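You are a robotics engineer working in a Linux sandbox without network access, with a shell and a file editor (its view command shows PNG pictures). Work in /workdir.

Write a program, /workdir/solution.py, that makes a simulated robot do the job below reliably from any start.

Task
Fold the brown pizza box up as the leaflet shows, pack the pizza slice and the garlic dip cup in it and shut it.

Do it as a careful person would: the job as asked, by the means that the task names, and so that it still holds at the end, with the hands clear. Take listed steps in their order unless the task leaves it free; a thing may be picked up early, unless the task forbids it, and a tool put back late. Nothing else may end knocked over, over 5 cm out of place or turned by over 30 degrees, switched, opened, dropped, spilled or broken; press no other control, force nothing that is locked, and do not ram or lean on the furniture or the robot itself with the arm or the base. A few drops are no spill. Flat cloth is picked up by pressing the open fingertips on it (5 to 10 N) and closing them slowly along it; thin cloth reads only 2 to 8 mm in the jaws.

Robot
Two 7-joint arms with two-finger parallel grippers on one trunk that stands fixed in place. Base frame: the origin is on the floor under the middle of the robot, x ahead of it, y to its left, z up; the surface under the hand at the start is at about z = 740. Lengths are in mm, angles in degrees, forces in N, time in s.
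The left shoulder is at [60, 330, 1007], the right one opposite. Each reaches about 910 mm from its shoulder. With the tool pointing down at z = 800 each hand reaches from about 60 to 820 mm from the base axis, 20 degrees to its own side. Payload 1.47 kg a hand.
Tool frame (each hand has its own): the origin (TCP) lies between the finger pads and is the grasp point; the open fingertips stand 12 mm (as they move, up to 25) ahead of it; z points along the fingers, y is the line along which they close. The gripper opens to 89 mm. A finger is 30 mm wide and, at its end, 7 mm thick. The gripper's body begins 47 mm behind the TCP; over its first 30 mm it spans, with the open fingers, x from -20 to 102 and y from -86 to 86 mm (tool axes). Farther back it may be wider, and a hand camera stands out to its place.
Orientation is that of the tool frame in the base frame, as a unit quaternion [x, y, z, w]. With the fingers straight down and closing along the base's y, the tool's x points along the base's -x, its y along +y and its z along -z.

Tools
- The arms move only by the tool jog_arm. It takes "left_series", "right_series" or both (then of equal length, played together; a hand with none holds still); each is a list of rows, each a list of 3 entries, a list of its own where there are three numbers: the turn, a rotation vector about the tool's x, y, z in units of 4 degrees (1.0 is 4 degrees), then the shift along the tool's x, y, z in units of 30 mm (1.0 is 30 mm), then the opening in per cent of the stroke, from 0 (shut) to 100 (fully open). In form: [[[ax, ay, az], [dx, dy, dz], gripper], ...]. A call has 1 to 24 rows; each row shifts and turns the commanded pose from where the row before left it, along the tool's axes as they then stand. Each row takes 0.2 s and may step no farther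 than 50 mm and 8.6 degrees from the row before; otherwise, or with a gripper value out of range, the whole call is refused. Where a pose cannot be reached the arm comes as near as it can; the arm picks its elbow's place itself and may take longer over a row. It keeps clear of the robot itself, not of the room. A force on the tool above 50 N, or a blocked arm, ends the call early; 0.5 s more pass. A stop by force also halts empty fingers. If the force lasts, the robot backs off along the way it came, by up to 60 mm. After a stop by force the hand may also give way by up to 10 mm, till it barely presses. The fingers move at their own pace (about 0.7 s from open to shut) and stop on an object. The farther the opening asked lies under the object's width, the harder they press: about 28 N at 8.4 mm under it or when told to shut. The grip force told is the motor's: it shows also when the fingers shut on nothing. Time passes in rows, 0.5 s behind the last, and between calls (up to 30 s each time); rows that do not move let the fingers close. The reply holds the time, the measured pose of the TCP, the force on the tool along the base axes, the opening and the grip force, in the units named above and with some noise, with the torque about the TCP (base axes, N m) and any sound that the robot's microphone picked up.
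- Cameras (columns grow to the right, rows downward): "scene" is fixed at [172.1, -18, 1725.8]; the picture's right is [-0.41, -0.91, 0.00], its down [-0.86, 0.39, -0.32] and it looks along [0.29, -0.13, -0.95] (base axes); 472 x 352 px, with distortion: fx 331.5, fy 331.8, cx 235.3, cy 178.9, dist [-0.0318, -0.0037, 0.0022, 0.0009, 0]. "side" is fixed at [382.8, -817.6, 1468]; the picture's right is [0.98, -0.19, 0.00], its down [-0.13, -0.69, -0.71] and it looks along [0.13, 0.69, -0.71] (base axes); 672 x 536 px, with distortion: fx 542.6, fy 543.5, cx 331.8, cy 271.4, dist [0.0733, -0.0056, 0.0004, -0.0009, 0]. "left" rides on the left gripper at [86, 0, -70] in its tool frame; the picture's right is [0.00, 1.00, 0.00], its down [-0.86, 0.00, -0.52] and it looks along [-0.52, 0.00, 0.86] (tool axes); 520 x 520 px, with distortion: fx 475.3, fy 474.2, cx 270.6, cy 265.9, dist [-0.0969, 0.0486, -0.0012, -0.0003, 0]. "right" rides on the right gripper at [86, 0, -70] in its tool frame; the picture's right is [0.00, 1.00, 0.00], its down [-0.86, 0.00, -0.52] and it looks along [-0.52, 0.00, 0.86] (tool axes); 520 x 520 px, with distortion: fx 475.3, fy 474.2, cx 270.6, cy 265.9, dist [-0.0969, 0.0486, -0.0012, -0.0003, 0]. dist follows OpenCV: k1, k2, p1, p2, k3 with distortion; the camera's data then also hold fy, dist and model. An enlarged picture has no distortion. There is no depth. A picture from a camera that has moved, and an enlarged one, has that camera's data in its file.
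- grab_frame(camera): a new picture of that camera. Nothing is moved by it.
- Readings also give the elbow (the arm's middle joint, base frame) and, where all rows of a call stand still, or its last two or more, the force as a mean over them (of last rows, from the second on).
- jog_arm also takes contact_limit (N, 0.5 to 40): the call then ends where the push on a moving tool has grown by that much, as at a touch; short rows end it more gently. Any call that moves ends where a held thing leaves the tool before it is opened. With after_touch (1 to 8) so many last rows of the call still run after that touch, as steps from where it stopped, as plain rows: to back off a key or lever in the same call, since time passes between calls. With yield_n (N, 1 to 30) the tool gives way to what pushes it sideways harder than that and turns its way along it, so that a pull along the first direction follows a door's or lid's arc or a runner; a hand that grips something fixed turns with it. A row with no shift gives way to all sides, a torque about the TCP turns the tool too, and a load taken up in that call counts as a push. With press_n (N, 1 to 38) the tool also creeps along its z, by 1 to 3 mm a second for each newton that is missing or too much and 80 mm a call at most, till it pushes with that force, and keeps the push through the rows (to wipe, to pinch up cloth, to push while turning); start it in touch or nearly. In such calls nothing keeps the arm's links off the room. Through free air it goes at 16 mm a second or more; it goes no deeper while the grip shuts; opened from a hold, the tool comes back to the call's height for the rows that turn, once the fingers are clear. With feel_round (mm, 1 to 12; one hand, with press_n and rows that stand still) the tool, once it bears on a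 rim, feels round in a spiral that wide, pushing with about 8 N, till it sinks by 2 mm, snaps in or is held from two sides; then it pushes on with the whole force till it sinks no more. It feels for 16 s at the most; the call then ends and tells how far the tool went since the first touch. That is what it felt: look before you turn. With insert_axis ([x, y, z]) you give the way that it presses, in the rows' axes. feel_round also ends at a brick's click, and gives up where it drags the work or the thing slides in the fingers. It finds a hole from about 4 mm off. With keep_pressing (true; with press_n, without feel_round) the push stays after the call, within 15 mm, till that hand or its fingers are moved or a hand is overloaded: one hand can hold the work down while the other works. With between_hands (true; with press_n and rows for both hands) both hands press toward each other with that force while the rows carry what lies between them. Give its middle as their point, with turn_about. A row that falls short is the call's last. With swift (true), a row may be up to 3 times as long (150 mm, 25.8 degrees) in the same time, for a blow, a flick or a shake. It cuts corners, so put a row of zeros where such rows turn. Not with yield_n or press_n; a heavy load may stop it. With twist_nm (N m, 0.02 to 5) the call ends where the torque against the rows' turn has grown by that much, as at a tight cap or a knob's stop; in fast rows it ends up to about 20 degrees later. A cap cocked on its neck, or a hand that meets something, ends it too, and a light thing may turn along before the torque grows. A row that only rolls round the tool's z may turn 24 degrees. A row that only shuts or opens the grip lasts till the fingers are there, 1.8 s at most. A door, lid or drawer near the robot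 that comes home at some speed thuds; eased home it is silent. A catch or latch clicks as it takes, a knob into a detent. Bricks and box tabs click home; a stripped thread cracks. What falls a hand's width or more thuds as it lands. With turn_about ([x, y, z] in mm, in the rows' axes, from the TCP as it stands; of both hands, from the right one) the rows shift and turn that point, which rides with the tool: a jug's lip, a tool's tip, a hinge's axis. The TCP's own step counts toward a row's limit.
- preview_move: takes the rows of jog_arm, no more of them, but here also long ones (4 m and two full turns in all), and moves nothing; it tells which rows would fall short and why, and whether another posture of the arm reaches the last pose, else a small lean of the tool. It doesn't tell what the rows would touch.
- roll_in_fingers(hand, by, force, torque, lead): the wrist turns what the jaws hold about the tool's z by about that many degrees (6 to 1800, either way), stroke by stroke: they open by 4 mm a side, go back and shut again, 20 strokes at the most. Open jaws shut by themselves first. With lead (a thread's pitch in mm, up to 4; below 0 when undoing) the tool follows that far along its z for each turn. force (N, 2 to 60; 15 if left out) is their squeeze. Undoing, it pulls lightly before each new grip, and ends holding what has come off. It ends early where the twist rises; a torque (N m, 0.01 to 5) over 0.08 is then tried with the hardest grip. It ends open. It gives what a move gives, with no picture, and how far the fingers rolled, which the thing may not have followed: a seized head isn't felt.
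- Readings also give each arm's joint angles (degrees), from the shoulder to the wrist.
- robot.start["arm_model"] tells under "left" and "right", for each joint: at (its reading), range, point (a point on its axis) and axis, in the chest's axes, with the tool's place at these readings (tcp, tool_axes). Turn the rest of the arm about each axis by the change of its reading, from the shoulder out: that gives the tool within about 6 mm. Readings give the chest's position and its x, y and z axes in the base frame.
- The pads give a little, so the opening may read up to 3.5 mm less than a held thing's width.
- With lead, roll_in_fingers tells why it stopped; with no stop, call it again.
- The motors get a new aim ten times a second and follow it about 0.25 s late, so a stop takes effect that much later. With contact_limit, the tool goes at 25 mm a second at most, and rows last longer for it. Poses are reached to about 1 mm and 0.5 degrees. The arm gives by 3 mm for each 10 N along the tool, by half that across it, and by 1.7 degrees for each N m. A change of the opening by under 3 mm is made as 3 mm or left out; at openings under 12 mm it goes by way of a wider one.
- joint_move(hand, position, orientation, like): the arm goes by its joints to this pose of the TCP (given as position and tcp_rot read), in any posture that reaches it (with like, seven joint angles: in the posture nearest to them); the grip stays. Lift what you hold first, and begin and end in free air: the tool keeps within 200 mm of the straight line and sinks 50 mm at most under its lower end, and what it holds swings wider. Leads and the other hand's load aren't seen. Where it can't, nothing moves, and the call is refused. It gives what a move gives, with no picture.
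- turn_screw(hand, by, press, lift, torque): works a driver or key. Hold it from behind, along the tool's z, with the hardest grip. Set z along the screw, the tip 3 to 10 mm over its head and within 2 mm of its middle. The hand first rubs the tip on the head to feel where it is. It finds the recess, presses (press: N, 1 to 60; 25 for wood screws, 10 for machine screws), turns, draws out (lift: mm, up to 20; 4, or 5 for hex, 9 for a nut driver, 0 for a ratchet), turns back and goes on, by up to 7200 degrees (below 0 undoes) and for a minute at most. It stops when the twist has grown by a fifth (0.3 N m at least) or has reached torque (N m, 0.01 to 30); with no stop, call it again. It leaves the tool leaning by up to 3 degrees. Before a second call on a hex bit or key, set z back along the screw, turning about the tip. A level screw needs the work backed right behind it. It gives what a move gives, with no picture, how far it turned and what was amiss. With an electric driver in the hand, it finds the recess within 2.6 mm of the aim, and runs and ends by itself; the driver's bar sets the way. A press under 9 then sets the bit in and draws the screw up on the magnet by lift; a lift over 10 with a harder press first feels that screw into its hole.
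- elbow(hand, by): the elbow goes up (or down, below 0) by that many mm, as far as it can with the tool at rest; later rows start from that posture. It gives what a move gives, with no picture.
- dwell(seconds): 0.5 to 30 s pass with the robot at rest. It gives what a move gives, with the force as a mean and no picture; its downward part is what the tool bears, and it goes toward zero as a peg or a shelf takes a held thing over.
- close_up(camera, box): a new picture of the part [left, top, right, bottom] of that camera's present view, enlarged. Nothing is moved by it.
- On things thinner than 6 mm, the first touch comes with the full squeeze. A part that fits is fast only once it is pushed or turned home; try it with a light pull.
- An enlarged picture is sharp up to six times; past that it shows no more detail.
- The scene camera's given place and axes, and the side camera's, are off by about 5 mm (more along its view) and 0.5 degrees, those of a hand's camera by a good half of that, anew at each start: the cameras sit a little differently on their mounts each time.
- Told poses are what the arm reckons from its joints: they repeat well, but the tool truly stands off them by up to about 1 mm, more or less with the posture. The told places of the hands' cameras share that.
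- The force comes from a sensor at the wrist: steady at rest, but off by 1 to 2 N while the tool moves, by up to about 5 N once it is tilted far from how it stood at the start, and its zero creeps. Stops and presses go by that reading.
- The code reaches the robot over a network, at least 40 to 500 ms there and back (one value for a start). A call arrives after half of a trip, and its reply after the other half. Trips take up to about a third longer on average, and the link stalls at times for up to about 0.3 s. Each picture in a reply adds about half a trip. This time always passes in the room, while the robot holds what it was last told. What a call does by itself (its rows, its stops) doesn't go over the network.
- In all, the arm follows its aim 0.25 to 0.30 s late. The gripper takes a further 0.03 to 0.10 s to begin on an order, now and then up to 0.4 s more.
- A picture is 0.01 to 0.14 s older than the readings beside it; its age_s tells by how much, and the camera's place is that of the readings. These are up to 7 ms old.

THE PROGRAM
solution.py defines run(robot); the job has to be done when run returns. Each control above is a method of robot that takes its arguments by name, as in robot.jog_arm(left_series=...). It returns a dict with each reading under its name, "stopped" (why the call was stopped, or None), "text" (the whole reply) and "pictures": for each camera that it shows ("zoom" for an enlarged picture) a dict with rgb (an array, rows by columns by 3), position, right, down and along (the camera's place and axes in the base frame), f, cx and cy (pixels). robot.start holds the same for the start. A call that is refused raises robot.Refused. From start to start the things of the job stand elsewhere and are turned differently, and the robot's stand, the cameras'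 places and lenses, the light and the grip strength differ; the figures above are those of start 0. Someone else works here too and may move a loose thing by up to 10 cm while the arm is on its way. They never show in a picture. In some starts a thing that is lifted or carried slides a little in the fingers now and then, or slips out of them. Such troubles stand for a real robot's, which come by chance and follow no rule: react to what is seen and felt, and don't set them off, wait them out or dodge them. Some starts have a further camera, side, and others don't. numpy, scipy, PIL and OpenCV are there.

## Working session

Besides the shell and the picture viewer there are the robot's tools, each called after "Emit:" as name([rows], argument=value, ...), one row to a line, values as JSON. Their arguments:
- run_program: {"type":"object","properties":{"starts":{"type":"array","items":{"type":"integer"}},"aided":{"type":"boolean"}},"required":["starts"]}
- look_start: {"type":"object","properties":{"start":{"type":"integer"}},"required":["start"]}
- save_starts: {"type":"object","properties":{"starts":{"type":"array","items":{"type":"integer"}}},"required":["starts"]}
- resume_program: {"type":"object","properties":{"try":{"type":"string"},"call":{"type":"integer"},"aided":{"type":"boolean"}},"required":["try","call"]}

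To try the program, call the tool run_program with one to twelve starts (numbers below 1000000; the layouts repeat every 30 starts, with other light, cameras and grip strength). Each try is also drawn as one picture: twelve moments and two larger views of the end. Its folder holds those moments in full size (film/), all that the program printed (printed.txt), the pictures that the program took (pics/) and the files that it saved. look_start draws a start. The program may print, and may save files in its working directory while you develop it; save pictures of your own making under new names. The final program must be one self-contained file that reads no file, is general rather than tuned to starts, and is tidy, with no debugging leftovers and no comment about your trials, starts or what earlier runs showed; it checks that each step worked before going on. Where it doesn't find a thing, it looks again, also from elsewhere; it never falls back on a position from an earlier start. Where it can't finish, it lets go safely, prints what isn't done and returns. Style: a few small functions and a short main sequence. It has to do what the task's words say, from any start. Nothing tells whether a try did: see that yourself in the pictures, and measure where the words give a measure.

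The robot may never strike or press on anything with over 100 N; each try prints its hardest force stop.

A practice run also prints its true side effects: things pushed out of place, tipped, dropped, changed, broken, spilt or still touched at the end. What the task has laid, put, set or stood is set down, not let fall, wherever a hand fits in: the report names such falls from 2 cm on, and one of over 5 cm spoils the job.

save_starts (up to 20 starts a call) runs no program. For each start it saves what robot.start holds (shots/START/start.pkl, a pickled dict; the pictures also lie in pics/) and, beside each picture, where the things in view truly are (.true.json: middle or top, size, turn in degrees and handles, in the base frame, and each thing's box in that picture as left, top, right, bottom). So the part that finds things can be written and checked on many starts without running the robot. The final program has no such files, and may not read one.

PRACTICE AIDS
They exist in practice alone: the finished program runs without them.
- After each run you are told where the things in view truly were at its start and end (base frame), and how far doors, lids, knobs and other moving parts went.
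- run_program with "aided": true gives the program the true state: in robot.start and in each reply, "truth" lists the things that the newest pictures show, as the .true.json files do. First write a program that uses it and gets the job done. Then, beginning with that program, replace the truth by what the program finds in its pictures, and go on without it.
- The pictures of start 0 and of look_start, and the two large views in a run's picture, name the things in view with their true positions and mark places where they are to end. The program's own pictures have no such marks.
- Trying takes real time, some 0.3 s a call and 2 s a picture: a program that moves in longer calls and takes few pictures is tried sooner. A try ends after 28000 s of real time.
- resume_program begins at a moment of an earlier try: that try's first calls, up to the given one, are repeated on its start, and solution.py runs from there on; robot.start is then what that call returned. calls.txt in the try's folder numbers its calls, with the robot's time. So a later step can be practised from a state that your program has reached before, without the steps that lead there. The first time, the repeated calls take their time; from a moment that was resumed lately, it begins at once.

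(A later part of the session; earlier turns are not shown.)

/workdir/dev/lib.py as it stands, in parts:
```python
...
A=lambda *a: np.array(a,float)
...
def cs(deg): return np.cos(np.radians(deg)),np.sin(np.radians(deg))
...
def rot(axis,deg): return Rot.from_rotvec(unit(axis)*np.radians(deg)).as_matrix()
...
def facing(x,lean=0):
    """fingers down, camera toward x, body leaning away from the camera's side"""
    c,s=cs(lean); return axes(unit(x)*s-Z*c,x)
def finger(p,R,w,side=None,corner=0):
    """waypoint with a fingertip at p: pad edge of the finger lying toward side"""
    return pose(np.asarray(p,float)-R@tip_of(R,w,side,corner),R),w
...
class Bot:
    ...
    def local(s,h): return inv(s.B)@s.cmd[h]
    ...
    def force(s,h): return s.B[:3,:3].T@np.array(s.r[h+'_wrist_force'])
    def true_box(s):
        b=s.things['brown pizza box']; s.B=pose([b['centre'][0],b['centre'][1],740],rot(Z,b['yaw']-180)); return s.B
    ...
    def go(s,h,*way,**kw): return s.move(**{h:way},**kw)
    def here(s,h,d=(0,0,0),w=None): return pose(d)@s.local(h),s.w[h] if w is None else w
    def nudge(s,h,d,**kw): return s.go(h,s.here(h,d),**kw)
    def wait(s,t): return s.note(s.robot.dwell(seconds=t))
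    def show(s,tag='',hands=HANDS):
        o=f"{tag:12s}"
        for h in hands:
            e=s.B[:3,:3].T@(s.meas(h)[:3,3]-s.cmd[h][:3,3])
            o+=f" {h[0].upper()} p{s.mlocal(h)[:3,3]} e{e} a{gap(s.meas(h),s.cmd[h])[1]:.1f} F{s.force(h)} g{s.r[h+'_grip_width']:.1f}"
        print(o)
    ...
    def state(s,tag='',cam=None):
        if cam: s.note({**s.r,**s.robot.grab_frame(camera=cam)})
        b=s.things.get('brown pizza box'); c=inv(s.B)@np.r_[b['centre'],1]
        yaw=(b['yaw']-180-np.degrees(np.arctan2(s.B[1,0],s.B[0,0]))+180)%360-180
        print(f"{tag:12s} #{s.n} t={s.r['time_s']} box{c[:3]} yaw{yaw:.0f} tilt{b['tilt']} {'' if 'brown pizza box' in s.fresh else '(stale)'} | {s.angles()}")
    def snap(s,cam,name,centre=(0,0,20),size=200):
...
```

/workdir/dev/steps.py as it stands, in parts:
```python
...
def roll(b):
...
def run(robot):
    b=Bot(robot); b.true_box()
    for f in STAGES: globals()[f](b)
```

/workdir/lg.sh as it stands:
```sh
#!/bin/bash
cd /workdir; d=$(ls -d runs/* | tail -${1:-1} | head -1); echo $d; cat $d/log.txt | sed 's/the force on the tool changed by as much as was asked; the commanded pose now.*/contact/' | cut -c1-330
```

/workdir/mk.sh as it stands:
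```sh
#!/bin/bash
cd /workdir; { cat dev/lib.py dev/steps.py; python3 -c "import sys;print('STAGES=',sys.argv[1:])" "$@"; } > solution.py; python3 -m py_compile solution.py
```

View /workdir/pics/leaf.png

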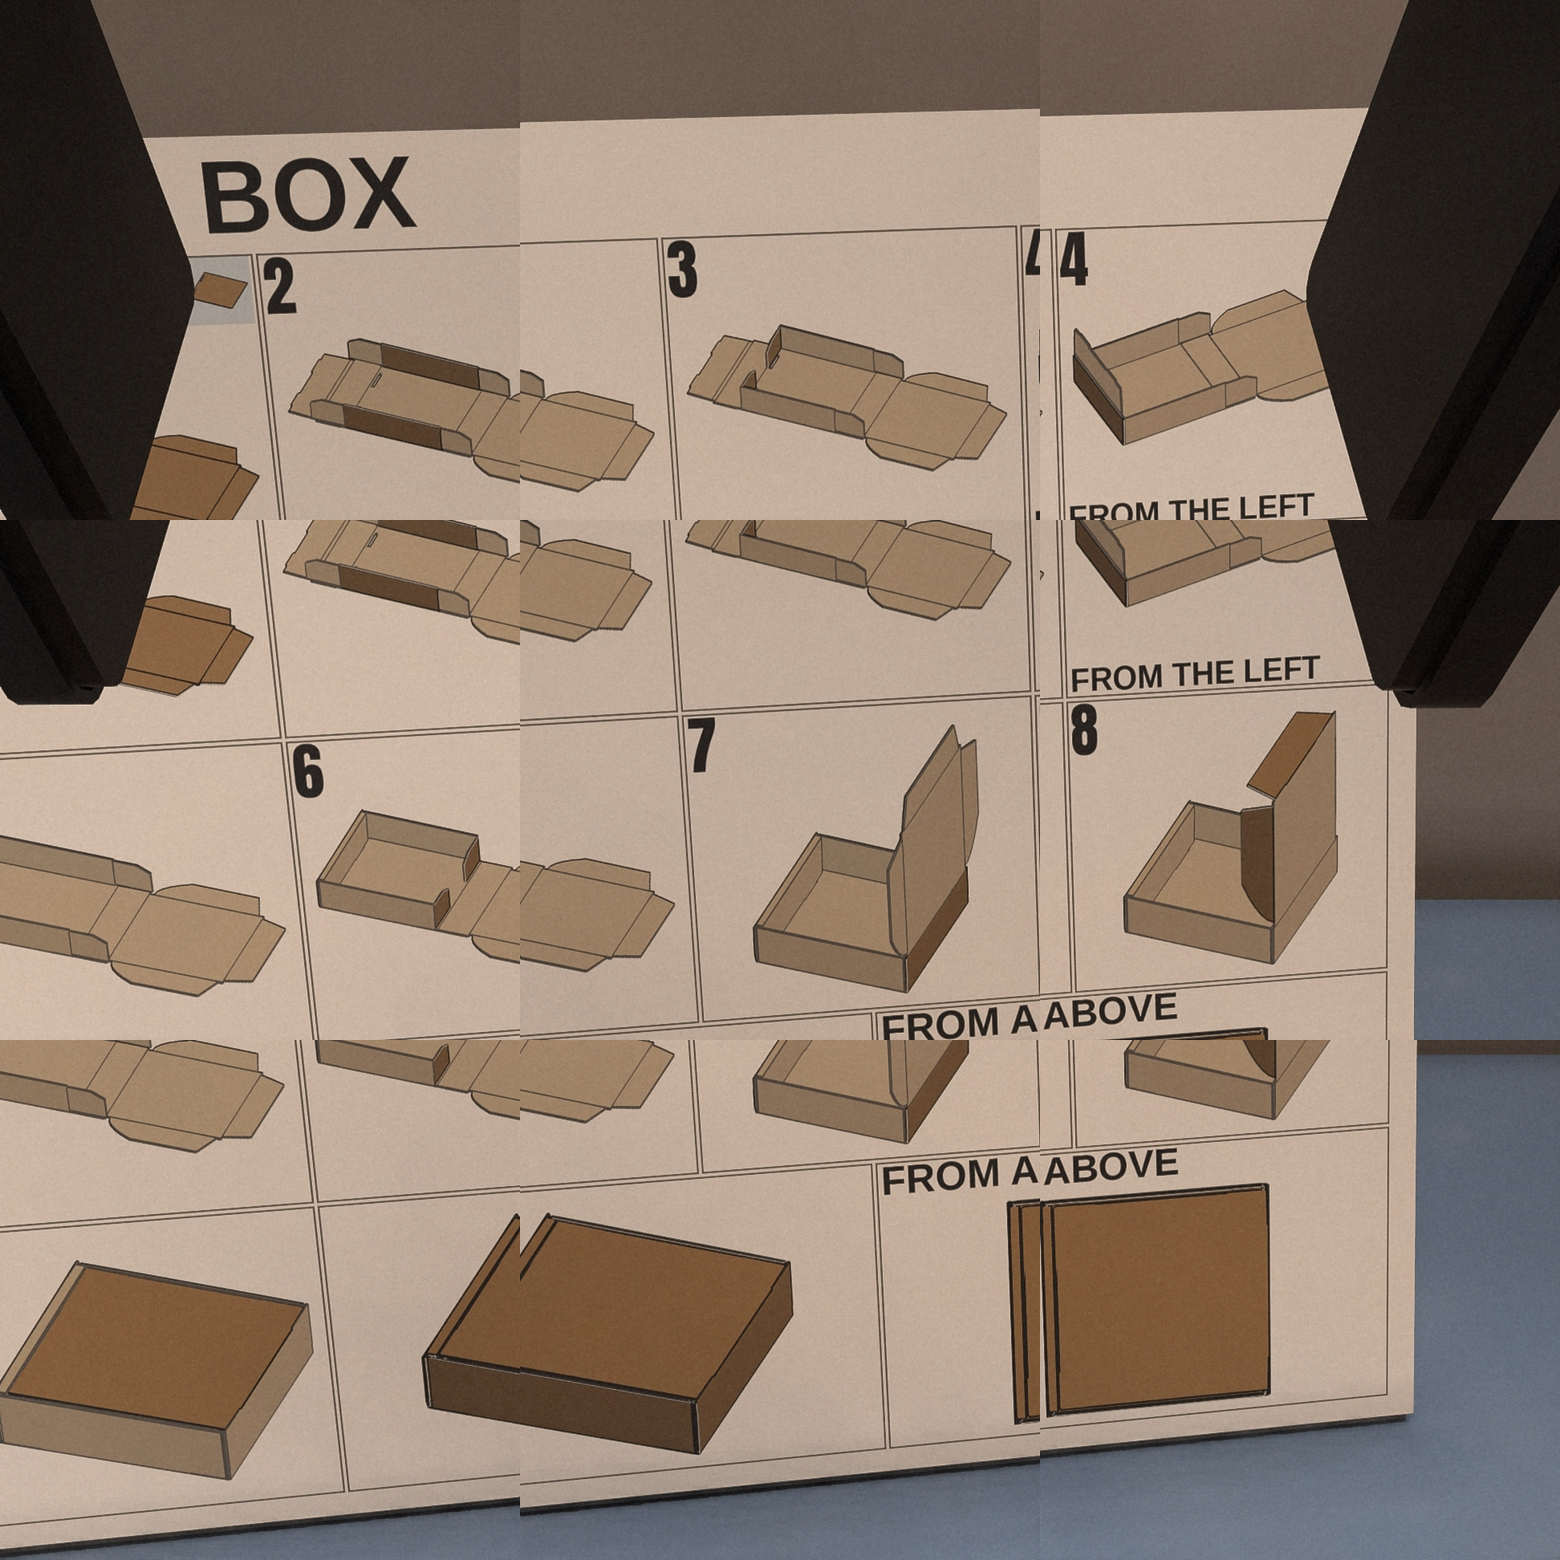

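View /workdir/pics/blank.png

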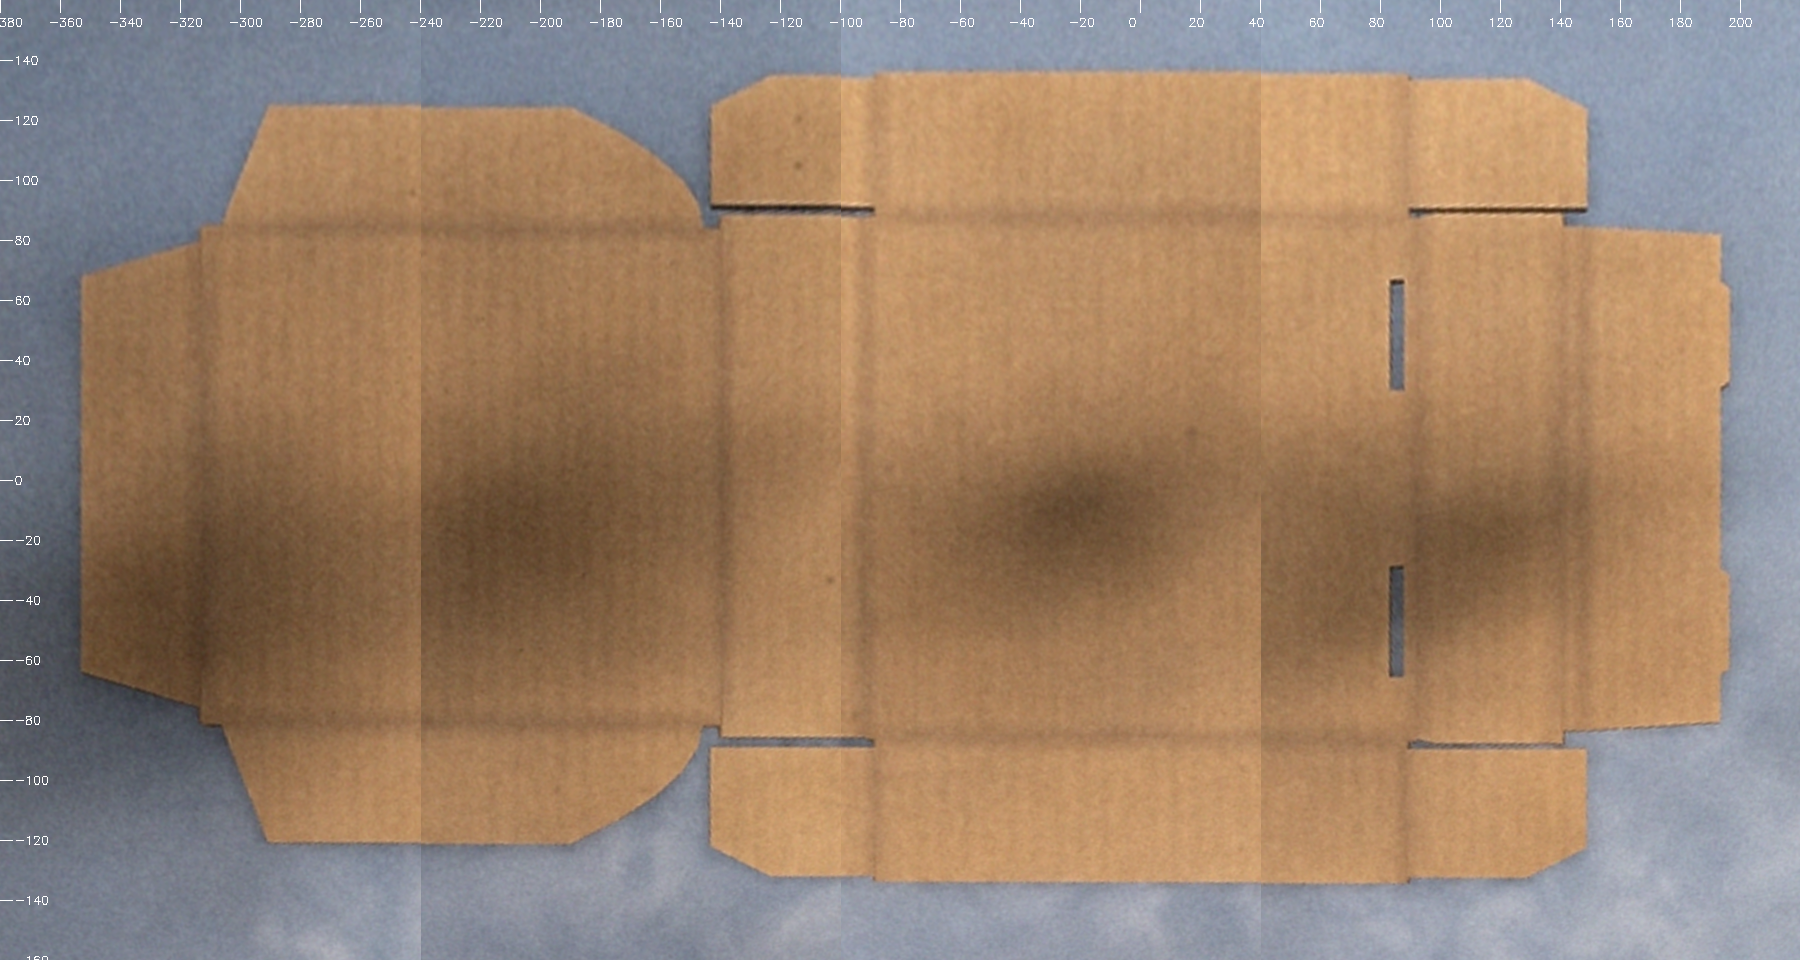

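```bash
cd /workdir; ./lg.sh 2 | tail -40; ./lg.sh 1 | tail -40; ls runs/026_start1 runs/027_start1
```

```text
  z=23.9 F=[ 0.3 11.7  2.5] Rs=88 Ls=88 Rfe=82 Lfe=84 fw=3 wt=12 iw=12 Rbe=-32 Lbe=-35
  z=30.0 F=[-1.2 11.5  3.5] Rs=88 Ls=88 Rfe=82 Lfe=84 fw=2 wt=18 iw=15 Rbe=-32 Lbe=-35
  z=35.5 F=[-0.1  9.6  4.7] Rs=88 Ls=88 Rfe=82 Lfe=84 wt=31 iw=15 Rbe=-32 Lbe=-35
  z=41.1 F=[-0.5  9.5  7. ] Rs=88 Ls=88 Rfe=82 Lfe=84 wt=40 iw=15 Rbe=-32 Lbe=-35
released     #82 t=163.3 box[ 0.1 -2.   1. ] yaw0 tilt0  | Rs=88 Ls=88 Rfe=82 Lfe=84 wt=16 Rbe=-32 Lbe=-35
   stopped: stopped in row 9 (left hand): the force on the tool passed its limit at 50 N (the readings are from after the stop); the commanded pose is now the measured one
54           L p[ -2.8 142.4  46.5] e[0. 0. 0.] a0.0 F[ 0.4  0.7 -0.3] g45.6
             #83 t=166.1 box[ 2.3 -5.9  1. ] yaw0 tilt0  | Rs=88 Ls=88 Rfe=82 Lfe=84 fw=6 wt=38 iw=11 Rbe=-32 Lbe=-35
grip         L p[ -7.6 138.1  46. ] e[ 0.6 -1.9  2. ] a0.6 F[ 0.8 -2.2  2.5] g3.1
             #84 t=167.7 box[ 1.3 -4.9  1. ] yaw0 tilt0  | Rs=88 Ls=88 Rfe=82 Lfe=84 fw=2 wt=64 iw=23 Rbe=-32 Lbe=-35
30           L p[ -7.5 135.   67.2] e[0.7 1.5 0.2] a0.4 F[ 0.9  2.8 -0.9] g2.9
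             #85 t=169.5 box[ 1.3 -4.9  6. ] yaw0 tilt3  | Rs=88 Ls=88 Rfe=82 Lfe=84 fw=14 wt=57 iw=16 Rbe=-32 Lbe=-35 bw=3
60           L p[ -6.7 118.1  83.6] e[ 1.5  2.4 -0.2] a0.5 F[ 0.5  3.7 -0.3] g3.1
             #86 t=171.3 box[ 1.3 -5.9  3. ] yaw0 tilt1  | Rs=87 Ls=87 Rfe=84 Lfe=84 fw=48 wt=35 iw=7 Rbe=-32 Lbe=-35 bw=1
90           L p[-6.2 93.3 92.2] e[2.  1.8 2.2] a0.5 F[0.2 4.6 4.5] g3.1
             #87 t=173.1 box[ 1.3 -5.9  1. ] yaw0 tilt0  | Rs=86 Ls=87 Rfe=88 Lfe=88 fw=80 wt=14 iw=-4 Rbe=-32 Lbe=-35
up           L p[-6.3 92.9 92.3] e[1.9 1.4 2.3] a0.5 F[-0.   4.3  4.7] g3.1
fwup         #89 t=176.9 box[ 1.4 -6.9  1. ] yaw0 tilt0  | Rs=86 Ls=87 Rfe=88 Lfe=88 fw=80 wt=14 iw=-4 Rbe=-32 Lbe=-35
fw rel       #91 t=181.4 box[ 1.3 -5.9  1. ] yaw0 tilt0  | Rs=86 Ls=87 Rfe=83 Lfe=84 fw=44 wt=29 iw=3 Rbe=-32 Lbe=-35
0            L p[ -7.8 125.  109.2] e[ 0.3 -0.3  0.2] a0.1 F[0.7 0.7 0.4] g41.5
             #93 t=187.3 box[-0.  0.  1.] yaw0 tilt0  | Rs=85 Ls=86 Rfe=87 Lfe=87 fw=71 wt=37 iw=5 Rbe=-32 Lbe=-35
30           L p[ -8.5 107.1 105.4] e[-0.5 -0.4  0.3] a0.1 F[0.6 0.8 0.8] g41.5
             #94 t=189.3 box[-0.  0.  1.] yaw0 tilt0  | Rs=85 Ls=86 Rfe=88 Lfe=88 fw=77 wt=45 iw=7 Rbe=-32 Lbe=-35
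60           L p[-8.1 93.4 94.2] e[-0.  -0.4  0.9] a0.2 F[0.3 0.1 2.5] g42.0
             #95 t=191.4 box[-0.  0.  1.] yaw0 tilt0  | Rs=85 Ls=86 Rfe=88 Lfe=89 fw=82 wt=56 iw=11 Rbe=-32 Lbe=-35
90           L p[-8.2 81.7 79.5] e[-0.  -1.4  2.1] a0.4 F[ 0.4 -0.2  3.3] g37.9
             #96 t=193.9 box[-0.  0.  1.] yaw0 tilt0  | Rs=86 Ls=87 Rfe=96 Lfe=94 fw=90 wt=68 iw=13 Rbe=-32 Lbe=-35
roll90       #97 t=193.9 box[-0.  0.  1.] yaw0 tilt0  | Rs=86 Ls=87 Rfe=96 Lfe=94 fw=90 wt=68 iw=13 Rbe=-32 Lbe=-35
120          L p[-8.1 78.4 64.5] e[ 0.1 -1.2  1.3] a0.3 F[-0.1  0.4  4. ] g36.0
             #98 t=196.3 box[-0.  0.  1.] yaw0 tilt0  | Rs=90 Ls=90 Rfe=94 Lfe=94 fw=91 wt=93 iw=17 Rbe=-32 Lbe=-35
150          L p[-8.1 79.8 56.1] e[ 0.4 -1.5  3.2] a0.3 F[-0.3 -0.2  6.2] g27.1
             #99 t=198.3 box[-0.  0.  1.] yaw0 tilt0  | Rs=91 Ls=91 Rfe=92 Lfe=92 fw=91 wt=98 iw=40 Rbe=-32 Lbe=-35
roll150      #100 t=198.3 box[-0.  0.  1.] yaw0 tilt0  | Rs=91 Ls=91 Rfe=92 Lfe=92 fw=91 wt=98 iw=40 Rbe=-32 Lbe=-35
180          L p[-8.1 84.4 53.7] e[ 0.3 -4.7  7.3] a0.8 F[-1.5 -1.2 13.4] g18.7
             #101 t=200.1 box[-0.  0.  1.] yaw0 tilt0  | Rs=91 Ls=91 Rfe=90 Lfe=90 fw=90 wt=97 iw=61 Rbe=-32 Lbe=-35
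pinch        L p[-8.1 84.6 53.7] e[ 0.3 -4.5  7.3] a0.8 F[-1.6 -1.1 13.8] g18.7
             #102 t=201.8 box[-0.  0.  1.] yaw0 tilt0  | Rs=91 Ls=91 Rfe=90 Lfe=90 fw=89 wt=97 iw=61 Rbe=-32 Lbe=-35
open         #104 t=208.1 box[-0.  0.  1.] yaw0 tilt0  | Rs=91 Ls=91 Rfe=90 Lfe=90 fw=88 wt=93 iw=52 Rbe=-32 Lbe=-35
open         #105 t=209.5 box[-0.  0.  1.] yaw0 tilt0  | Rs=90 Ls=91 Rfe=89 Lfe=89 fw=83 wt=79 iw=44 Rbe=-32 Lbe=-35
rolled       #107 t=210.8 box[-0.  0.  1.] yaw0 tilt0  | Rs=90 Ls=90 Rfe=88 Lfe=88 fw=52 wt=57 iw=34 Rbe=-32 Lbe=-35
runs/027_start1
115          L p[-7.8 76.7 59.1] e[0.2 1.5 0.8] a0.5 F[-0.5  2.7  3.8] g45.1
             #3 t=190.4 box[-0.  0.  1.] yaw0 tilt0  | Rs=85 Ls=86 Rfe=89 Lfe=89 fw=84 wt=32 iw=4 Rbe=-32 Lbe=-35
125          L p[-7.7 76.3 58.6] e[0.4 0.5 5. ] a0.6 F[-2.8  4.6 12.9] g42.7
             #4 t=191.6 box[1.  0.1 1. ] yaw0 tilt0  | Rs=85 Ls=86 Rfe=89 Lfe=89 fw=85 wt=33 iw=4 Rbe=-32 Lbe=-35
135          L p[-7.4 76.6 58.2] e[ 0.8 -0.4  8.8] a0.5 F[-5.2  4.7 19.6] g39.6
             #5 t=192.9 box[ 1.1 -0.9  1. ] yaw0 tilt0  | Rs=85 Ls=86 Rfe=89 Lfe=89 fw=86 wt=32 iw=4 Rbe=-32 Lbe=-35
145          L p[-7.4 76.8 58.1] e[ 0.9 -1.7 12.2] a0.9 F[-4.8  4.2 23.6] g35.5
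             #6 t=194.0 box[ 1.1 -0.9  1. ] yaw0 tilt0  | Rs=85 Ls=86 Rfe=89 Lfe=89 fw=87 wt=31 iw=5 Rbe=-32 Lbe=-35
152          L p[-7.3 77.6 58.5] e[ 1.1 -2.4 14.7] a1.2 F[-6.1  4.8 29.4] g31.9
             #7 t=195.7 box[ 1.1 -0.9  1. ] yaw0 tilt0  | Rs=85 Ls=86 Rfe=89 Lfe=89 fw=88 wt=29 iw=5 Rbe=-32 Lbe=-35
w18          L p[-7.5 83.6 61.7] e[ 0.9 -1.4  8.2] a1.3 F[-1.8  2.8 17.7] g20.4
             #8 t=197.1 box[ 1.1 -0.9  1. ] yaw0 tilt0  | Rs=85 Ls=86 Rfe=89 Lfe=89 fw=88 wt=25 iw=2 Rbe=-32 Lbe=-35
w13          L p[-7.6 88.  63.3] e[0.8 0.5 3.6] a1.2 F[-0.6  3.2  9.6] g16.3
             #9 t=198.5 box[ 1.1 -0.9  1. ] yaw0 tilt0  | Rs=85 Ls=86 Rfe=89 Lfe=89 fw=87 wt=22 iw=1 Rbe=-32 Lbe=-35
w8           L p[-7.5 90.2 63.8] e[0.9 1.  0.3] a1.0 F[1.5 1.7 3.2] g15.1
             #10 t=200.4 box[ 1.1 -0.9  2. ] yaw0 tilt0  | Rs=85 Ls=86 Rfe=89 Lfe=89 fw=86 wt=20 iw=2 Rbe=-32 Lbe=-35
w0           L p[-8.7 90.2 64.4] e[-0.3  0.9 -1. ] a1.0 F[ 0.9  1.9 -0.4] g14.9
             #11 t=201.9 box[-0.  0.  2.] yaw0 tilt0  | Rs=85 Ls=86 Rfe=89 Lfe=89 fw=87 wt=18 iw=2 Rbe=-32 Lbe=-35
pinch        L p[-8.6 90.1 64.8] e[-0.2  0.8 -0.6] a1.0 F[-0.6  1.6 -0.4] g13.9
pinch        #13 t=205.6 box[-0.  0.  2.] yaw0 tilt0  | Rs=85 Ls=86 Rfe=89 Lfe=89 fw=87 wt=17 iw=2 Rbe=-32 Lbe=-35
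open         #14 t=207.7 box[ 1.1 -0.9  1. ] yaw0 tilt0  | Rs=85 Ls=86 Rfe=87 Lfe=88 fw=75 wt=25 iw=2 Rbe=-32 Lbe=-35
open         #15 t=209.1 box[ 1.1 -0.9  1. ] yaw0 tilt0  | Rs=85 Ls=86 Rfe=84 Lfe=85 fw=57 wt=28 iw=2 Rbe=-32 Lbe=-35
rolled       #17 t=210.3 box[ 1.1 -0.9  1. ] yaw0 tilt0  | Rs=85 Ls=86 Rfe=83 Lfe=84 fw=49 wt=29 iw=3 Rbe=-32 Lbe=-35
runs/026_start1:
calls.txt
film
film.png
log.txt
pics
printed.txt
snap_069ears.png
snap_089fwup.png
snap_097roll90.png
snap_100roll150.png
snap_107rolled.png
solution.py

runs/027_start1:
calls.txt
film
film.png
log.txt
pics
printed.txt
snap_013pinch.png
snap_017rolled.png
solution.py
```

```bash
cd /workdir; sed -n '/^def roll/,/^def run/p' runs/026_start1/solution.py
```

```text
def roll(b):
    h='left'; b.true_box(); R0=facing(X,20)
    def at(a,r=32):
        (c1,s1),(c,s)=cs(a/2),cs(a); tilt=np.interp(a,[90,150],[15,0])
        y=91.5-6*s1-r*s+1.3*c+5*np.clip((100-a)/20,0,1); z=49.8+6*c1+r*c+1.3*s
        w=42 if a<90 else np.clip((94-y)/cs(tilt)[0],9,42)
        return finger([-14,y,z],rot(X,-tilt)@R0,w,-Y,-1)
    R=rot(X,-15)@R0; p=lambda y,z: finger([-14,y,z],R,42,-Y,-1)
    b.go(h,p(180,115),p(180,62)); b.go(h,p(150,62),p(125,75),at(0),step=8); b.show('0',[h]); b.state()
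    for a0 in range(0,180,30):
        b.go(h,*[at(a) for a in range(a0+10,a0+31,10)],step=6); b.show(f'{a0+30}',[h]); b.state()
        if np.linalg.norm(b.force(h))>30: b.wait(2); b.state()
        if a0 in(60,120): b.snap('left',f'roll{a0+30}')
    b.go(h,*[b.here(h,w=5)]*4); b.show('pinch',[h]); b.state(); b.wait(3)
    b.go(h,*[b.here(h,w=30)]*3); b.state('open'); b.go(h,b.here(h,w=70)); b.state('open'); b.nudge(h,80*Z); b.snap('left','rolled')
def run(robot):
```

```bash
cd /workdir; python3 - <<'E'
import re
s=open('dev/steps.py').read()
a=s.index('def roll(b):'); e=s.index('def run(robot)')
s=s[:a]+'''def roll(b):
    h='left'; b.true_box(); R0=facing(X,20)
    def at(a):
        r=np.interp(a,[60,120],[32,38])
        (c1,s1),(c,s)=cs(np.clip(a-13,0,96)),cs(a); tilt=np.interp(a,[90,150],[15,0])
        y=91.5-6*s1-r*s+1.3*c+5*np.clip((100-a)/20,0,1); z=49.8+6*c1+r*c+1.3*s
        w=42 if a<90 else np.clip((94-y)/cs(tilt)[0],9,46)
        return finger([-14,y,z],rot(X,-tilt)@R0,w,-Y,-1)
    R=rot(X,-15)@R0; p=lambda y,z: finger([-14,y,z],R,42,-Y,-1)
    b.go(h,p(180,115),p(180,62)); b.go(h,p(150,62),p(125,75),at(0),step=8)
    b.go(h,*[at(a) for a in range(10,116,10)],step=7); b.show('115',[h]); b.state()
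    for a in(125,135,145,152):
        b.go(h,at(a),step=4); b.show(f'{a}',[h]); b.state()
    for w in(18,13,8,0):
        dz=-(b.force(h)[2]+3)*.3
        T=b.local(h).copy(); T[:3,:3]=R0; T[1,3]=94-max(w,9.5)/2; T[2,3]-=dz
        b.go(h,*[(T,w)]*3); b.show(f'w{w}',[h]); b.state()
    b.wait(3); b.show('pinch',[h]); b.snap('left','pinch')
    b.go(h,*[b.here(h,w=30)]*3); b.state('open'); b.go(h,b.here(h,w=70)); b.state('open'); b.nudge(h,80*Z); b.snap('left','rolled')
'''+s[e:]
open('dev/steps.py','w').write(s)
E
./mk.sh roll
```

```text
(no output)
```

Emit:
resume_program(try="026_start1", call=91, aided=true)

```text
start 1: the program ran to its end; ended at 211 s after 17 calls; force stops 0; side effects: lunch box is still touched; picture: runs/028_start1/film.png
truly, at the start (base frame, mm): brown pizza box middle [450.0, -114.0, 741.0], turned 177.0 degrees; pizza slice middle [629.0, 47.0, 750.0], turned 40.0 degrees; brown pizza box inside top [449.0, -116.0, 743.0], turned 177.0 degrees; garlic dip cup middle [530.0, 166.0, 752.0], turned -55.0 degrees; brown pizza box back wall middle [443.0, -229.0, 741.0], turned to -0.0 degrees (shut 90.0, open 0.0); brown pizza box inner wall middle [459.0, 56.0, 741.0], turned to 0.0 degrees (shut 90.0, open 0.0); brown pizza box right side middle [339.0, -108.0, 741.0], turned to 0.0 degrees (shut 90.0, open 0.0); brown pizza box right back ear middle [333.0, -223.0, 741.0], turned to 0.0 degrees (shut 90.0, open 0.0); brown pizza box wall top middle [457.0, 29.0, 741.0], turned to -0.0 degrees (shut 90.0, open 0.0); brown pizza box left side middle [560.0, -120.0, 741.0], turned to 0.0 degrees (shut 90.0, open 0.0); brown pizza box left back ear middle [554.0, -235.0, 741.0], turned to 0.0 degrees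 (shut 90.0, open 0.0); brown pizza box front wall middle [456.0, 2.0, 741.0], turned to -0.0 degrees (shut 90.0, open 0.0); brown pizza box right front ear middle [345.0, 9.0, 741.0], turned to -0.0 degrees (shut 90.0, open 0.0); brown pizza box lid middle [437.0, -340.0, 741.0], turned to 0.0 degrees (shut 90.0, open 0.0); brown pizza box right lid wing middle [337.0, -338.0, 741.0], turned to 0.0 degrees (shut 90.0, open 0.0); brown pizza box left front ear middle [566.0, -2.0, 741.0], turned to -0.0 degrees (shut 90.0, open 0.0)
truly, at the end (base frame, mm): brown pizza box middle [450.0, -117.0, 741.0], turned 177.0 degrees; pizza slice middle [629.0, 47.0, 750.0], turned 40.0 degrees; brown pizza box inside top [450.0, -119.0, 743.0], turned 177.0 degrees; garlic dip cup middle [530.0, 166.0, 752.0], turned -55.0 degrees; brown pizza box back wall middle [444.0, -233.0, 741.0], turned to 0.0 degrees (shut 90.0, open 0.0); brown pizza box inner wall middle [455.0, -18.0, 797.0], turned to 42.4 degrees (shut 90.0, open 0.0); brown pizza box wall top middle [456.0, 3.0, 783.0], turned to 56.4 degrees (shut 90.0, open 0.0); brown pizza box left side middle [536.0, -121.0, 766.0], turned to 90.6 degrees (shut 90.0, open 0.0); brown pizza box left back ear middle [546.0, -232.0, 766.0], turned to -35.2 degrees (shut 90.0, open 0.0); brown pizza box right side middle [364.0, -113.0, 766.0], turned to 90.5 degrees (shut 90.0, open 0.0); brown pizza box right back ear middle [344.0, -223.0, 766.0], turned to -32.0 degrees (shut 90.0, open 0.0); brown pizza box front wall middle [455.0, -10.0, 760.0], turned to 51.7 degrees (shut 90.0, open 0.0); brown pizza box left front ear middle [511.0, -30.0, 765.0], turned to 87.8 degrees (shut 90.0, open 0.0); brown pizza box lid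 middle [439.0, -343.0, 742.0], turned to -0.0 degrees (shut 90.0, open 0.0); brown pizza box left lid wing middle [539.0, -351.0, 742.0], turned to -0.0 degrees (shut 90.0, open 0.0); brown pizza box right lid wing middle [338.0, -341.0, 742.0], turned to 0.0 degrees (shut 90.0, open 0.0)
truly, parts that move: brown pizza box back wall turns from 90 (shut) to 0 (open) degrees: -0 at the start, -0 to 0.9 on the way, 0 at the end; brown pizza box inner wall turns from 90 (shut) to 0 (open) degrees: 0 at the start, 0 to 75.5 on the way, 42.4 at the end; brown pizza box right side turns from 90 (shut) to 0 (open) degrees: 0 at the start, 0 to 90.6 on the way, 90.5 at the end; brown pizza box right back ear turns from 90 (shut) to 0 (open) degrees: 0 at the start, -32 to 0 on the way, -32 at the end; brown pizza box wall top turns from 90 (shut) to 0 (open) degrees: -0 at the start, -0 to 98.4 on the way, 56.4 at the end; brown pizza box left side turns from 90 (shut) to 0 (open) degrees: 0 at the start, 0 to 90.6 on the way, 90.6 at the end; brown pizza box left back ear turns from 90 (shut) to 0 (open) degrees: 0 at the start, -35.2 to 0 on the way, -35.2 at the end; brown pizza box front wall turns from 90 (shut) to 0 (open) degrees: -0 at the start, -0 to 90.7 on the way, 51.7 at the end
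```

```bash
cd /workdir; ./lg.sh
```

```text
runs/028_start1
115          L p[-8.  77.  61.4] e[-0.   0.1  0.5] a0.3 F[0.5 0.6 3.4] g45.6
             #3 t=190.3 box[-0.  0.  1.] yaw0 tilt0  | Rs=89 Ls=89 Rfe=94 Lfe=94 fw=91 wt=90 iw=17 Rbe=-32 Lbe=-35
125          L p[-8.  76.3 55.9] e[ 0.1 -0.6  2.2] a0.6 F[-0.4 -0.   5.2] g41.3
             #4 t=191.5 box[-0.  0.  1.] yaw0 tilt0  | Rs=90 Ls=90 Rfe=93 Lfe=93 fw=91 wt=98 iw=21 Rbe=-32 Lbe=-35
135          L p[-7.8 76.7 51.9] e[ 0.4 -1.   2. ] a0.6 F[0.3 0.  5.5] g36.7
             #5 t=193.1 box[-0.  0.  1.] yaw0 tilt0  | Rs=91 Ls=91 Rfe=92 Lfe=92 fw=91 wt=98 iw=31 Rbe=-32 Lbe=-35
145          L p[-8.2 77.8 48.8] e[ 0.1 -1.2  2.1] a0.2 F[ 0.3 -0.7  5.2] g31.9
             #6 t=194.1 box[-0.  0.  1.] yaw0 tilt0  | Rs=91 Ls=91 Rfe=91 Lfe=92 fw=91 wt=98 iw=41 Rbe=-32 Lbe=-35
152          L p[-8.5 79.2 46.7] e[-0.1 -1.1  2. ] a0.3 F[-0.2  0.1  5.3] g28.1
             #7 t=195.7 box[-0.  0.  1.] yaw0 tilt0  | Rs=91 Ls=91 Rfe=90 Lfe=90 fw=90 wt=98 iw=49 Rbe=-32 Lbe=-35
w18          L p[-9.1 84.4 47. ] e[-0.7 -0.6 -0.2] a0.2 F[-0.3 -1.   1.7] g22.1
             #8 t=197.1 box[-0.1  2.   1. ] yaw1 tilt0  | Rs=91 Ls=91 Rfe=90 Lfe=90 fw=90 wt=97 iw=60 Rbe=-32 Lbe=-35
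w13          L p[-8.5 86.4 48.5] e[-0.1 -1.1 -0.1] a0.7 F[ 0.9 -3.7  0.4] g20.4
             #9 t=199.1 box[-0.1  2.   2. ] yaw0 tilt0  | Rs=91 Ls=91 Rfe=90 Lfe=90 fw=89 wt=95 iw=65 Rbe=-32 Lbe=-35
w8           L p[-8.4 87.6 50.5] e[ 0.  -1.7  0.9] a0.7 F[ 0.8 -4.6  0. ] g19.2
             #10 t=200.5 box[-0.2  3.   3. ] yaw0 tilt1  | Rs=91 Ls=91 Rfe=90 Lfe=90 fw=89 wt=90 iw=72 Rbe=-32 Lbe=-35 bw=1
w0           L p[-8.4 87.8 50.5] e[-0.  -1.5 -0. ] a0.8 F[ 0.9 -4.4 -0.1] g19.2
             #11 t=201.9 box[-0.2  3.   3. ] yaw0 tilt1  | Rs=91 Ls=91 Rfe=90 Lfe=90 fw=89 wt=89 iw=73 Rbe=-32 Lbe=-35 bw=1
pinch        L p[-8.3 88.  50.3] e[ 0.1 -1.3 -0.2] a0.8 F[ 0.9 -3.9  0.1] g18.7
pinch        #13 t=205.6 box[-0.2  3.   3. ] yaw0 tilt1  | Rs=91 Ls=91 Lfe=90 fw=89 wt=88 iw=76 Rbe=-32 Lbe=-35 bw=1
open         #14 t=208.1 box[-0.2  3.   1. ] yaw0 tilt0  | Rs=91 Ls=91 Lfe=90 fw=88 wt=87 iw=66 Rbe=-32 Lbe=-35
open         #15 t=209.5 box[-0.2  3.   1. ] yaw0 tilt0  | Rs=90 Ls=91 Lfe=88 fw=54 wt=57 iw=42 Rbe=-32 Lbe=-35
rolled       #17 t=210.7 box[-0.2  3.   1. ] yaw0 tilt0  | Rs=90 Ls=91 Lfe=88 fw=52 wt=56 iw=42 Rbe=-32 Lbe=-35
```

```bash
cd /workdir; python3 - <<'E'
s=open('dev/steps.py').read()
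s=s.replace("r=np.interp(a,[60,120],[32,38])","r=np.interp(a,[60,120,160],[32,39,43])")
s=s.replace("for a in(125,135,145,152):\n        b.go(h,at(a),step=4)","for a in(130,145,152,158):\n        b.go(h,at(a),step=4)")
s=s.replace("""    for w in(18,13,8,0):
        dz=-(b.force(h)[2]+3)*.3
        T=b.local(h).copy(); T[:3,:3]=R0; T[1,3]=94-max(w,9.5)/2; T[2,3]-=dz
""","""    for w in(20,15,10,0):
        T=b.local(h).copy(); T[:3,:3]=R0; T[1,3]=94-max(w,9.5)/2; T[2,3]+=.5
""")
open('dev/steps.py','w').write(s)
E
./mk.sh roll
```

```text
(no output)
```

Emit:
resume_program(try="026_start1", call=91, aided=true)

```text
start 1: the program ran to its end; ended at 212 s after 17 calls; force stops 0; side effects: lunch box is still touched; picture: runs/029_start1/film.png
truly, at the start (base frame, mm): brown pizza box middle [450.0, -114.0, 741.0], turned 177.0 degrees; pizza slice middle [629.0, 47.0, 750.0], turned 40.0 degrees; brown pizza box inside top [449.0, -116.0, 743.0], turned 177.0 degrees; garlic dip cup middle [530.0, 166.0, 752.0], turned -55.0 degrees; brown pizza box back wall middle [443.0, -229.0, 741.0], turned to -0.0 degrees (shut 90.0, open 0.0); brown pizza box inner wall middle [459.0, 56.0, 741.0], turned to 0.0 degrees (shut 90.0, open 0.0); brown pizza box right side middle [339.0, -108.0, 741.0], turned to 0.0 degrees (shut 90.0, open 0.0); brown pizza box right back ear middle [333.0, -223.0, 741.0], turned to 0.0 degrees (shut 90.0, open 0.0); brown pizza box wall top middle [457.0, 29.0, 741.0], turned to -0.0 degrees (shut 90.0, open 0.0); brown pizza box left side middle [560.0, -120.0, 741.0], turned to 0.0 degrees (shut 90.0, open 0.0); brown pizza box left back ear middle [554.0, -235.0, 741.0], turned to 0.0 degrees (shut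 90.0, open 0.0); brown pizza box front wall middle [456.0, 2.0, 741.0], turned to -0.0 degrees (shut 90.0, open 0.0); brown pizza box right front ear middle [345.0, 9.0, 741.0], turned to -0.0 degrees (shut 90.0, open 0.0); brown pizza box lid middle [437.0, -340.0, 741.0], turned to 0.0 degrees (shut 90.0, open 0.0); brown pizza box right lid wing middle [337.0, -338.0, 741.0], turned to 0.0 degrees (shut 90.0, open 0.0); brown pizza box left front ear middle [566.0, -2.0, 741.0], turned to -0.0 degrees (shut 90.0, open 0.0)
truly, at the end (base frame, mm): brown pizza box middle [451.0, -119.0, 741.0], turned 177.0 degrees; pizza slice middle [629.0, 47.0, 750.0], turned 40.0 degrees; brown pizza box inside top [451.0, -121.0, 743.0], turned 177.0 degrees; garlic dip cup middle [530.0, 166.0, 752.0], turned -55.0 degrees; brown pizza box back wall middle [445.0, -235.0, 741.0], turned to 0.0 degrees (shut 90.0, open 0.0); brown pizza box wall top middle [456.0, -31.0, 790.0], turned to 77.7 degrees (shut 90.0, open 0.0); brown pizza box inner wall middle [456.0, -35.0, 767.0], turned to 101.2 degrees (shut 90.0, open 0.0); brown pizza box front wall middle [456.0, -28.0, 766.0], turned to 89.6 degrees (shut 90.0, open 0.0); brown pizza box left side middle [537.0, -124.0, 766.0], turned to 90.5 degrees (shut 90.0, open 0.0); brown pizza box right side middle [365.0, -115.0, 766.0], turned to 90.5 degrees (shut 90.0, open 0.0); brown pizza box left back ear middle [547.0, -235.0, 766.0], turned to -35.2 degrees (shut 90.0, open 0.0); brown pizza box right back ear middle [345.0, -225.0, 766.0], turned to -32.0 degrees (shut 90.0, open 0.0); brown pizza box left front ear middle [513.0, -34.0, 765.0], turned to 89.6 degrees (shut 90.0, open 0.0); brown pizza box lid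 middle [439.0, -345.0, 741.0], turned to -0.0 degrees (shut 90.0, open 0.0); brown pizza box left lid wing middle [540.0, -354.0, 742.0], turned to 0.0 degrees (shut 90.0, open 0.0); brown pizza box right lid wing middle [338.0, -343.0, 742.0], turned to 0.0 degrees (shut 90.0, open 0.0)
truly, parts that move: brown pizza box back wall turns from 90 (shut) to 0 (open) degrees: -0 at the start, -0 to 0.4 on the way, 0 at the end; brown pizza box inner wall turns from 90 (shut) to 0 (open) degrees: 0 at the start, 0 to 108.7 on the way, 101.2 at the end; brown pizza box right side turns from 90 (shut) to 0 (open) degrees: 0 at the start, 0 to 90.5 on the way, 90.5 at the end; brown pizza box right back ear turns from 90 (shut) to 0 (open) degrees: 0 at the start, -32 to 0 on the way, -32 at the end; brown pizza box wall top turns from 90 (shut) to 0 (open) degrees: -0 at the start, -0 to 98.2 on the way, 77.7 at the end; brown pizza box left side turns from 90 (shut) to 0 (open) degrees: 0 at the start, 0 to 90.6 on the way, 90.5 at the end; brown pizza box left back ear turns from 90 (shut) to 0 (open) degrees: 0 at the start, -35.2 to 0 on the way, -35.2 at the end; brown pizza box front wall turns from 90 (shut) to 0 (open) degrees: -0 at the start, -0 to 90.7 on the way, 89.6 at the end
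```

```bash
cd /workdir; ./lg.sh
```

```text
runs/029_start1
115          L p[-8.  76.2 61.5] e[-0.  -0.3  1.1] a0.4 F[0.7 0.7 3.4] g45.6
             #3 t=190.3 box[-0.  0.  1.] yaw0 tilt0  | Rs=89 Ls=89 Rfe=94 Lfe=94 fw=91 wt=90 iw=17 Rbe=-32 Lbe=-35
130          L p[-7.9 75.6 51.5] e[ 0.2 -0.8  1.2] a0.3 F[-0.1 -0.3  4.6] g40.3
             #4 t=191.7 box[-0.  0.  1.] yaw0 tilt0  | Rs=90 Ls=91 Rfe=93 Lfe=93 fw=91 wt=98 iw=28 Rbe=-32 Lbe=-35
   stopped: stopped in row 2 (left hand): the held thing left the tool; the commanded pose is now the measured one
145          L p[-8.5 76.9 45.4] e[0. 0. 0.] a0.0 F[ 0.7 -0.2  1.2] g34.3
             #5 t=193.5 box[-0.  0.  1.] yaw0 tilt0  | Rs=90 Ls=91 Rfe=92 Lfe=92 fw=90 wt=98 iw=42 Rbe=-32 Lbe=-35
152          L p[-8.  79.1 42.6] e[ 0.4 -0.2  1.7] a0.2 F[ 0.6 -1.9  2.8] g28.8
             #6 t=195.3 box[1.  0.1 1. ] yaw0 tilt0  | Rs=90 Ls=91 Rfe=90 Lfe=90 fw=90 wt=97 iw=53 Rbe=-32 Lbe=-35
158          L p[-8.6 80.6 40.3] e[-0.2 -0.6  1.7] a0.3 F[ 0.7 -1.4  3.4] g25.9
             #7 t=196.8 box[1.  0.1 1. ] yaw0 tilt0  | Rs=90 Ls=91 Rfe=90 Lfe=90 fw=90 wt=98 iw=57 Rbe=-32 Lbe=-35
w20          L p[-8.3 82.8 40.1] e[ 0.1 -1.2  1. ] a0.2 F[-0.4 -2.3  2.8] g24.0
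             #8 t=198.3 box[0.9 1.1 1. ] yaw0 tilt0  | Rs=90 Ls=91 Rfe=90 Lfe=90 fw=89 wt=97 iw=61 Rbe=-32 Lbe=-35
w15          L p[-8.5 86.3 41. ] e[-0.1 -0.2  1.4] a0.6 F[ 0.1 -2.1  2. ] g22.1
             #9 t=200.2 box[0.8 3.  2. ] yaw0 tilt0  | Rs=90 Ls=91 Rfe=90 Lfe=90 fw=89 wt=92 iw=70 Rbe=-32 Lbe=-35
w10          L p[-8.5 88.1 41.2] e[-0.1 -0.9  1.1] a0.9 F[ 0.1 -3.   1.7] g19.9
             #10 t=201.6 box[0.8 4.  2. ] yaw0 tilt0  | Rs=90 Ls=91 Rfe=90 Lfe=90 fw=89 wt=86 iw=79 Rbe=-32 Lbe=-35
w0           L p[-8.4 88.6 41.7] e[-0.  -0.7  1.1] a0.9 F[-0.1 -2.3  1.4] g19.7
             #11 t=203.1 box[0.8 4.  2. ] yaw0 tilt0  | Rs=90 Ls=91 Rfe=90 Lfe=90 fw=89 wt=84 iw=81 Rbe=-32 Lbe=-35
pinch        L p[-8.  89.5 41.2] e[0.4 0.3 0.6] a0.2 F[ 0.7 -0.1  0.1] g9.1
pinch        #13 t=206.8 box[0.9 1.1 2. ] yaw0 tilt0  | Rs=90 Ls=90 Lfe=90 fw=90 wt=72 iw=109 Rbe=-32 Lbe=-35
open         #14 t=208.9 box[0.9 1.1 1. ] yaw0 tilt0  | Rs=90 Ls=90 Lfe=90 fw=90 wt=77 iw=102 Rbe=-32 Lbe=-35
open         #15 t=210.3 box[0.9 1.1 1. ] yaw0 tilt0  | Rs=90 Ls=90 Lfe=90 fw=90 wt=77 iw=102 Rbe=-32 Lbe=-35
rolled       #17 t=211.6 box[0.9 1.1 1. ] yaw0 tilt0  | Rs=90 Ls=90 Lfe=90 fw=90 wt=78 iw=101 Rbe=-32 Lbe=-35
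```

```bash
cd /workdir; python3 - <<'E'
s=open('dev/steps.py').read()
a=s.index('def roll(b):'); e=s.index('def run(robot)')
s=s[:a]+'''def roll(b):
    h='left'; b.true_box(); R0=facing(X,20); TH=12
    def at(a):
        r=np.interp(a,[60,120,160],[32,39,44])
        (c1,s1),(c,s)=cs(np.clip(a-13,0,96)),cs(a); tilt=np.interp(a,[90,158],[-15,TH])
        y=91.5-6*s1-r*s+1.3*c+5*np.clip((100-a)/20,0,1); z=49.8+6*c1+r*c+1.3*s
        ct,st=cs(tilt); w=42 if a<90 else np.clip((94-y)*ct+max(0,(50-z)*st),9,46)
        return finger([-14,y,z],rot(X,tilt)@R0,w,-Y,-1)
    R=rot(X,-15)@R0; p=lambda y,z: finger([-14,y,z],R,42,-Y,-1)
    b.go(h,p(180,115),p(180,62)); b.go(h,p(150,62),p(125,75),at(0),step=8)
    b.go(h,*[at(a) for a in range(10,131,10)],step=7); b.show('130',[h]); b.state()
    for a in(145,158):
        b.go(h,at(a),step=4); b.show(f'{a}',[h]); b.state()
    ct,st=cs(TH); g=b.w[h]
    for k in range(5):
        w=b.w[h]-4; g2=max(w+2,b.r[h+'_grip_width']-4)
        b.go(h,*[b.here(h,A(0,ct,st)*(g-g2)/2,w)]*3); b.show(f'w{w:.0f}',[h]); b.state(); g=g2
    b.snap('left','pinch')
    b.go(h,*[b.here(h,w=35)]*3); b.state('open'); b.go(h,b.here(h,w=70)); b.state('open'); b.nudge(h,80*Z); b.snap('left','rolled')
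'''+s[e:]
open('dev/steps.py','w').write(s)
E
./mk.sh roll
```

```text
(no output)
```

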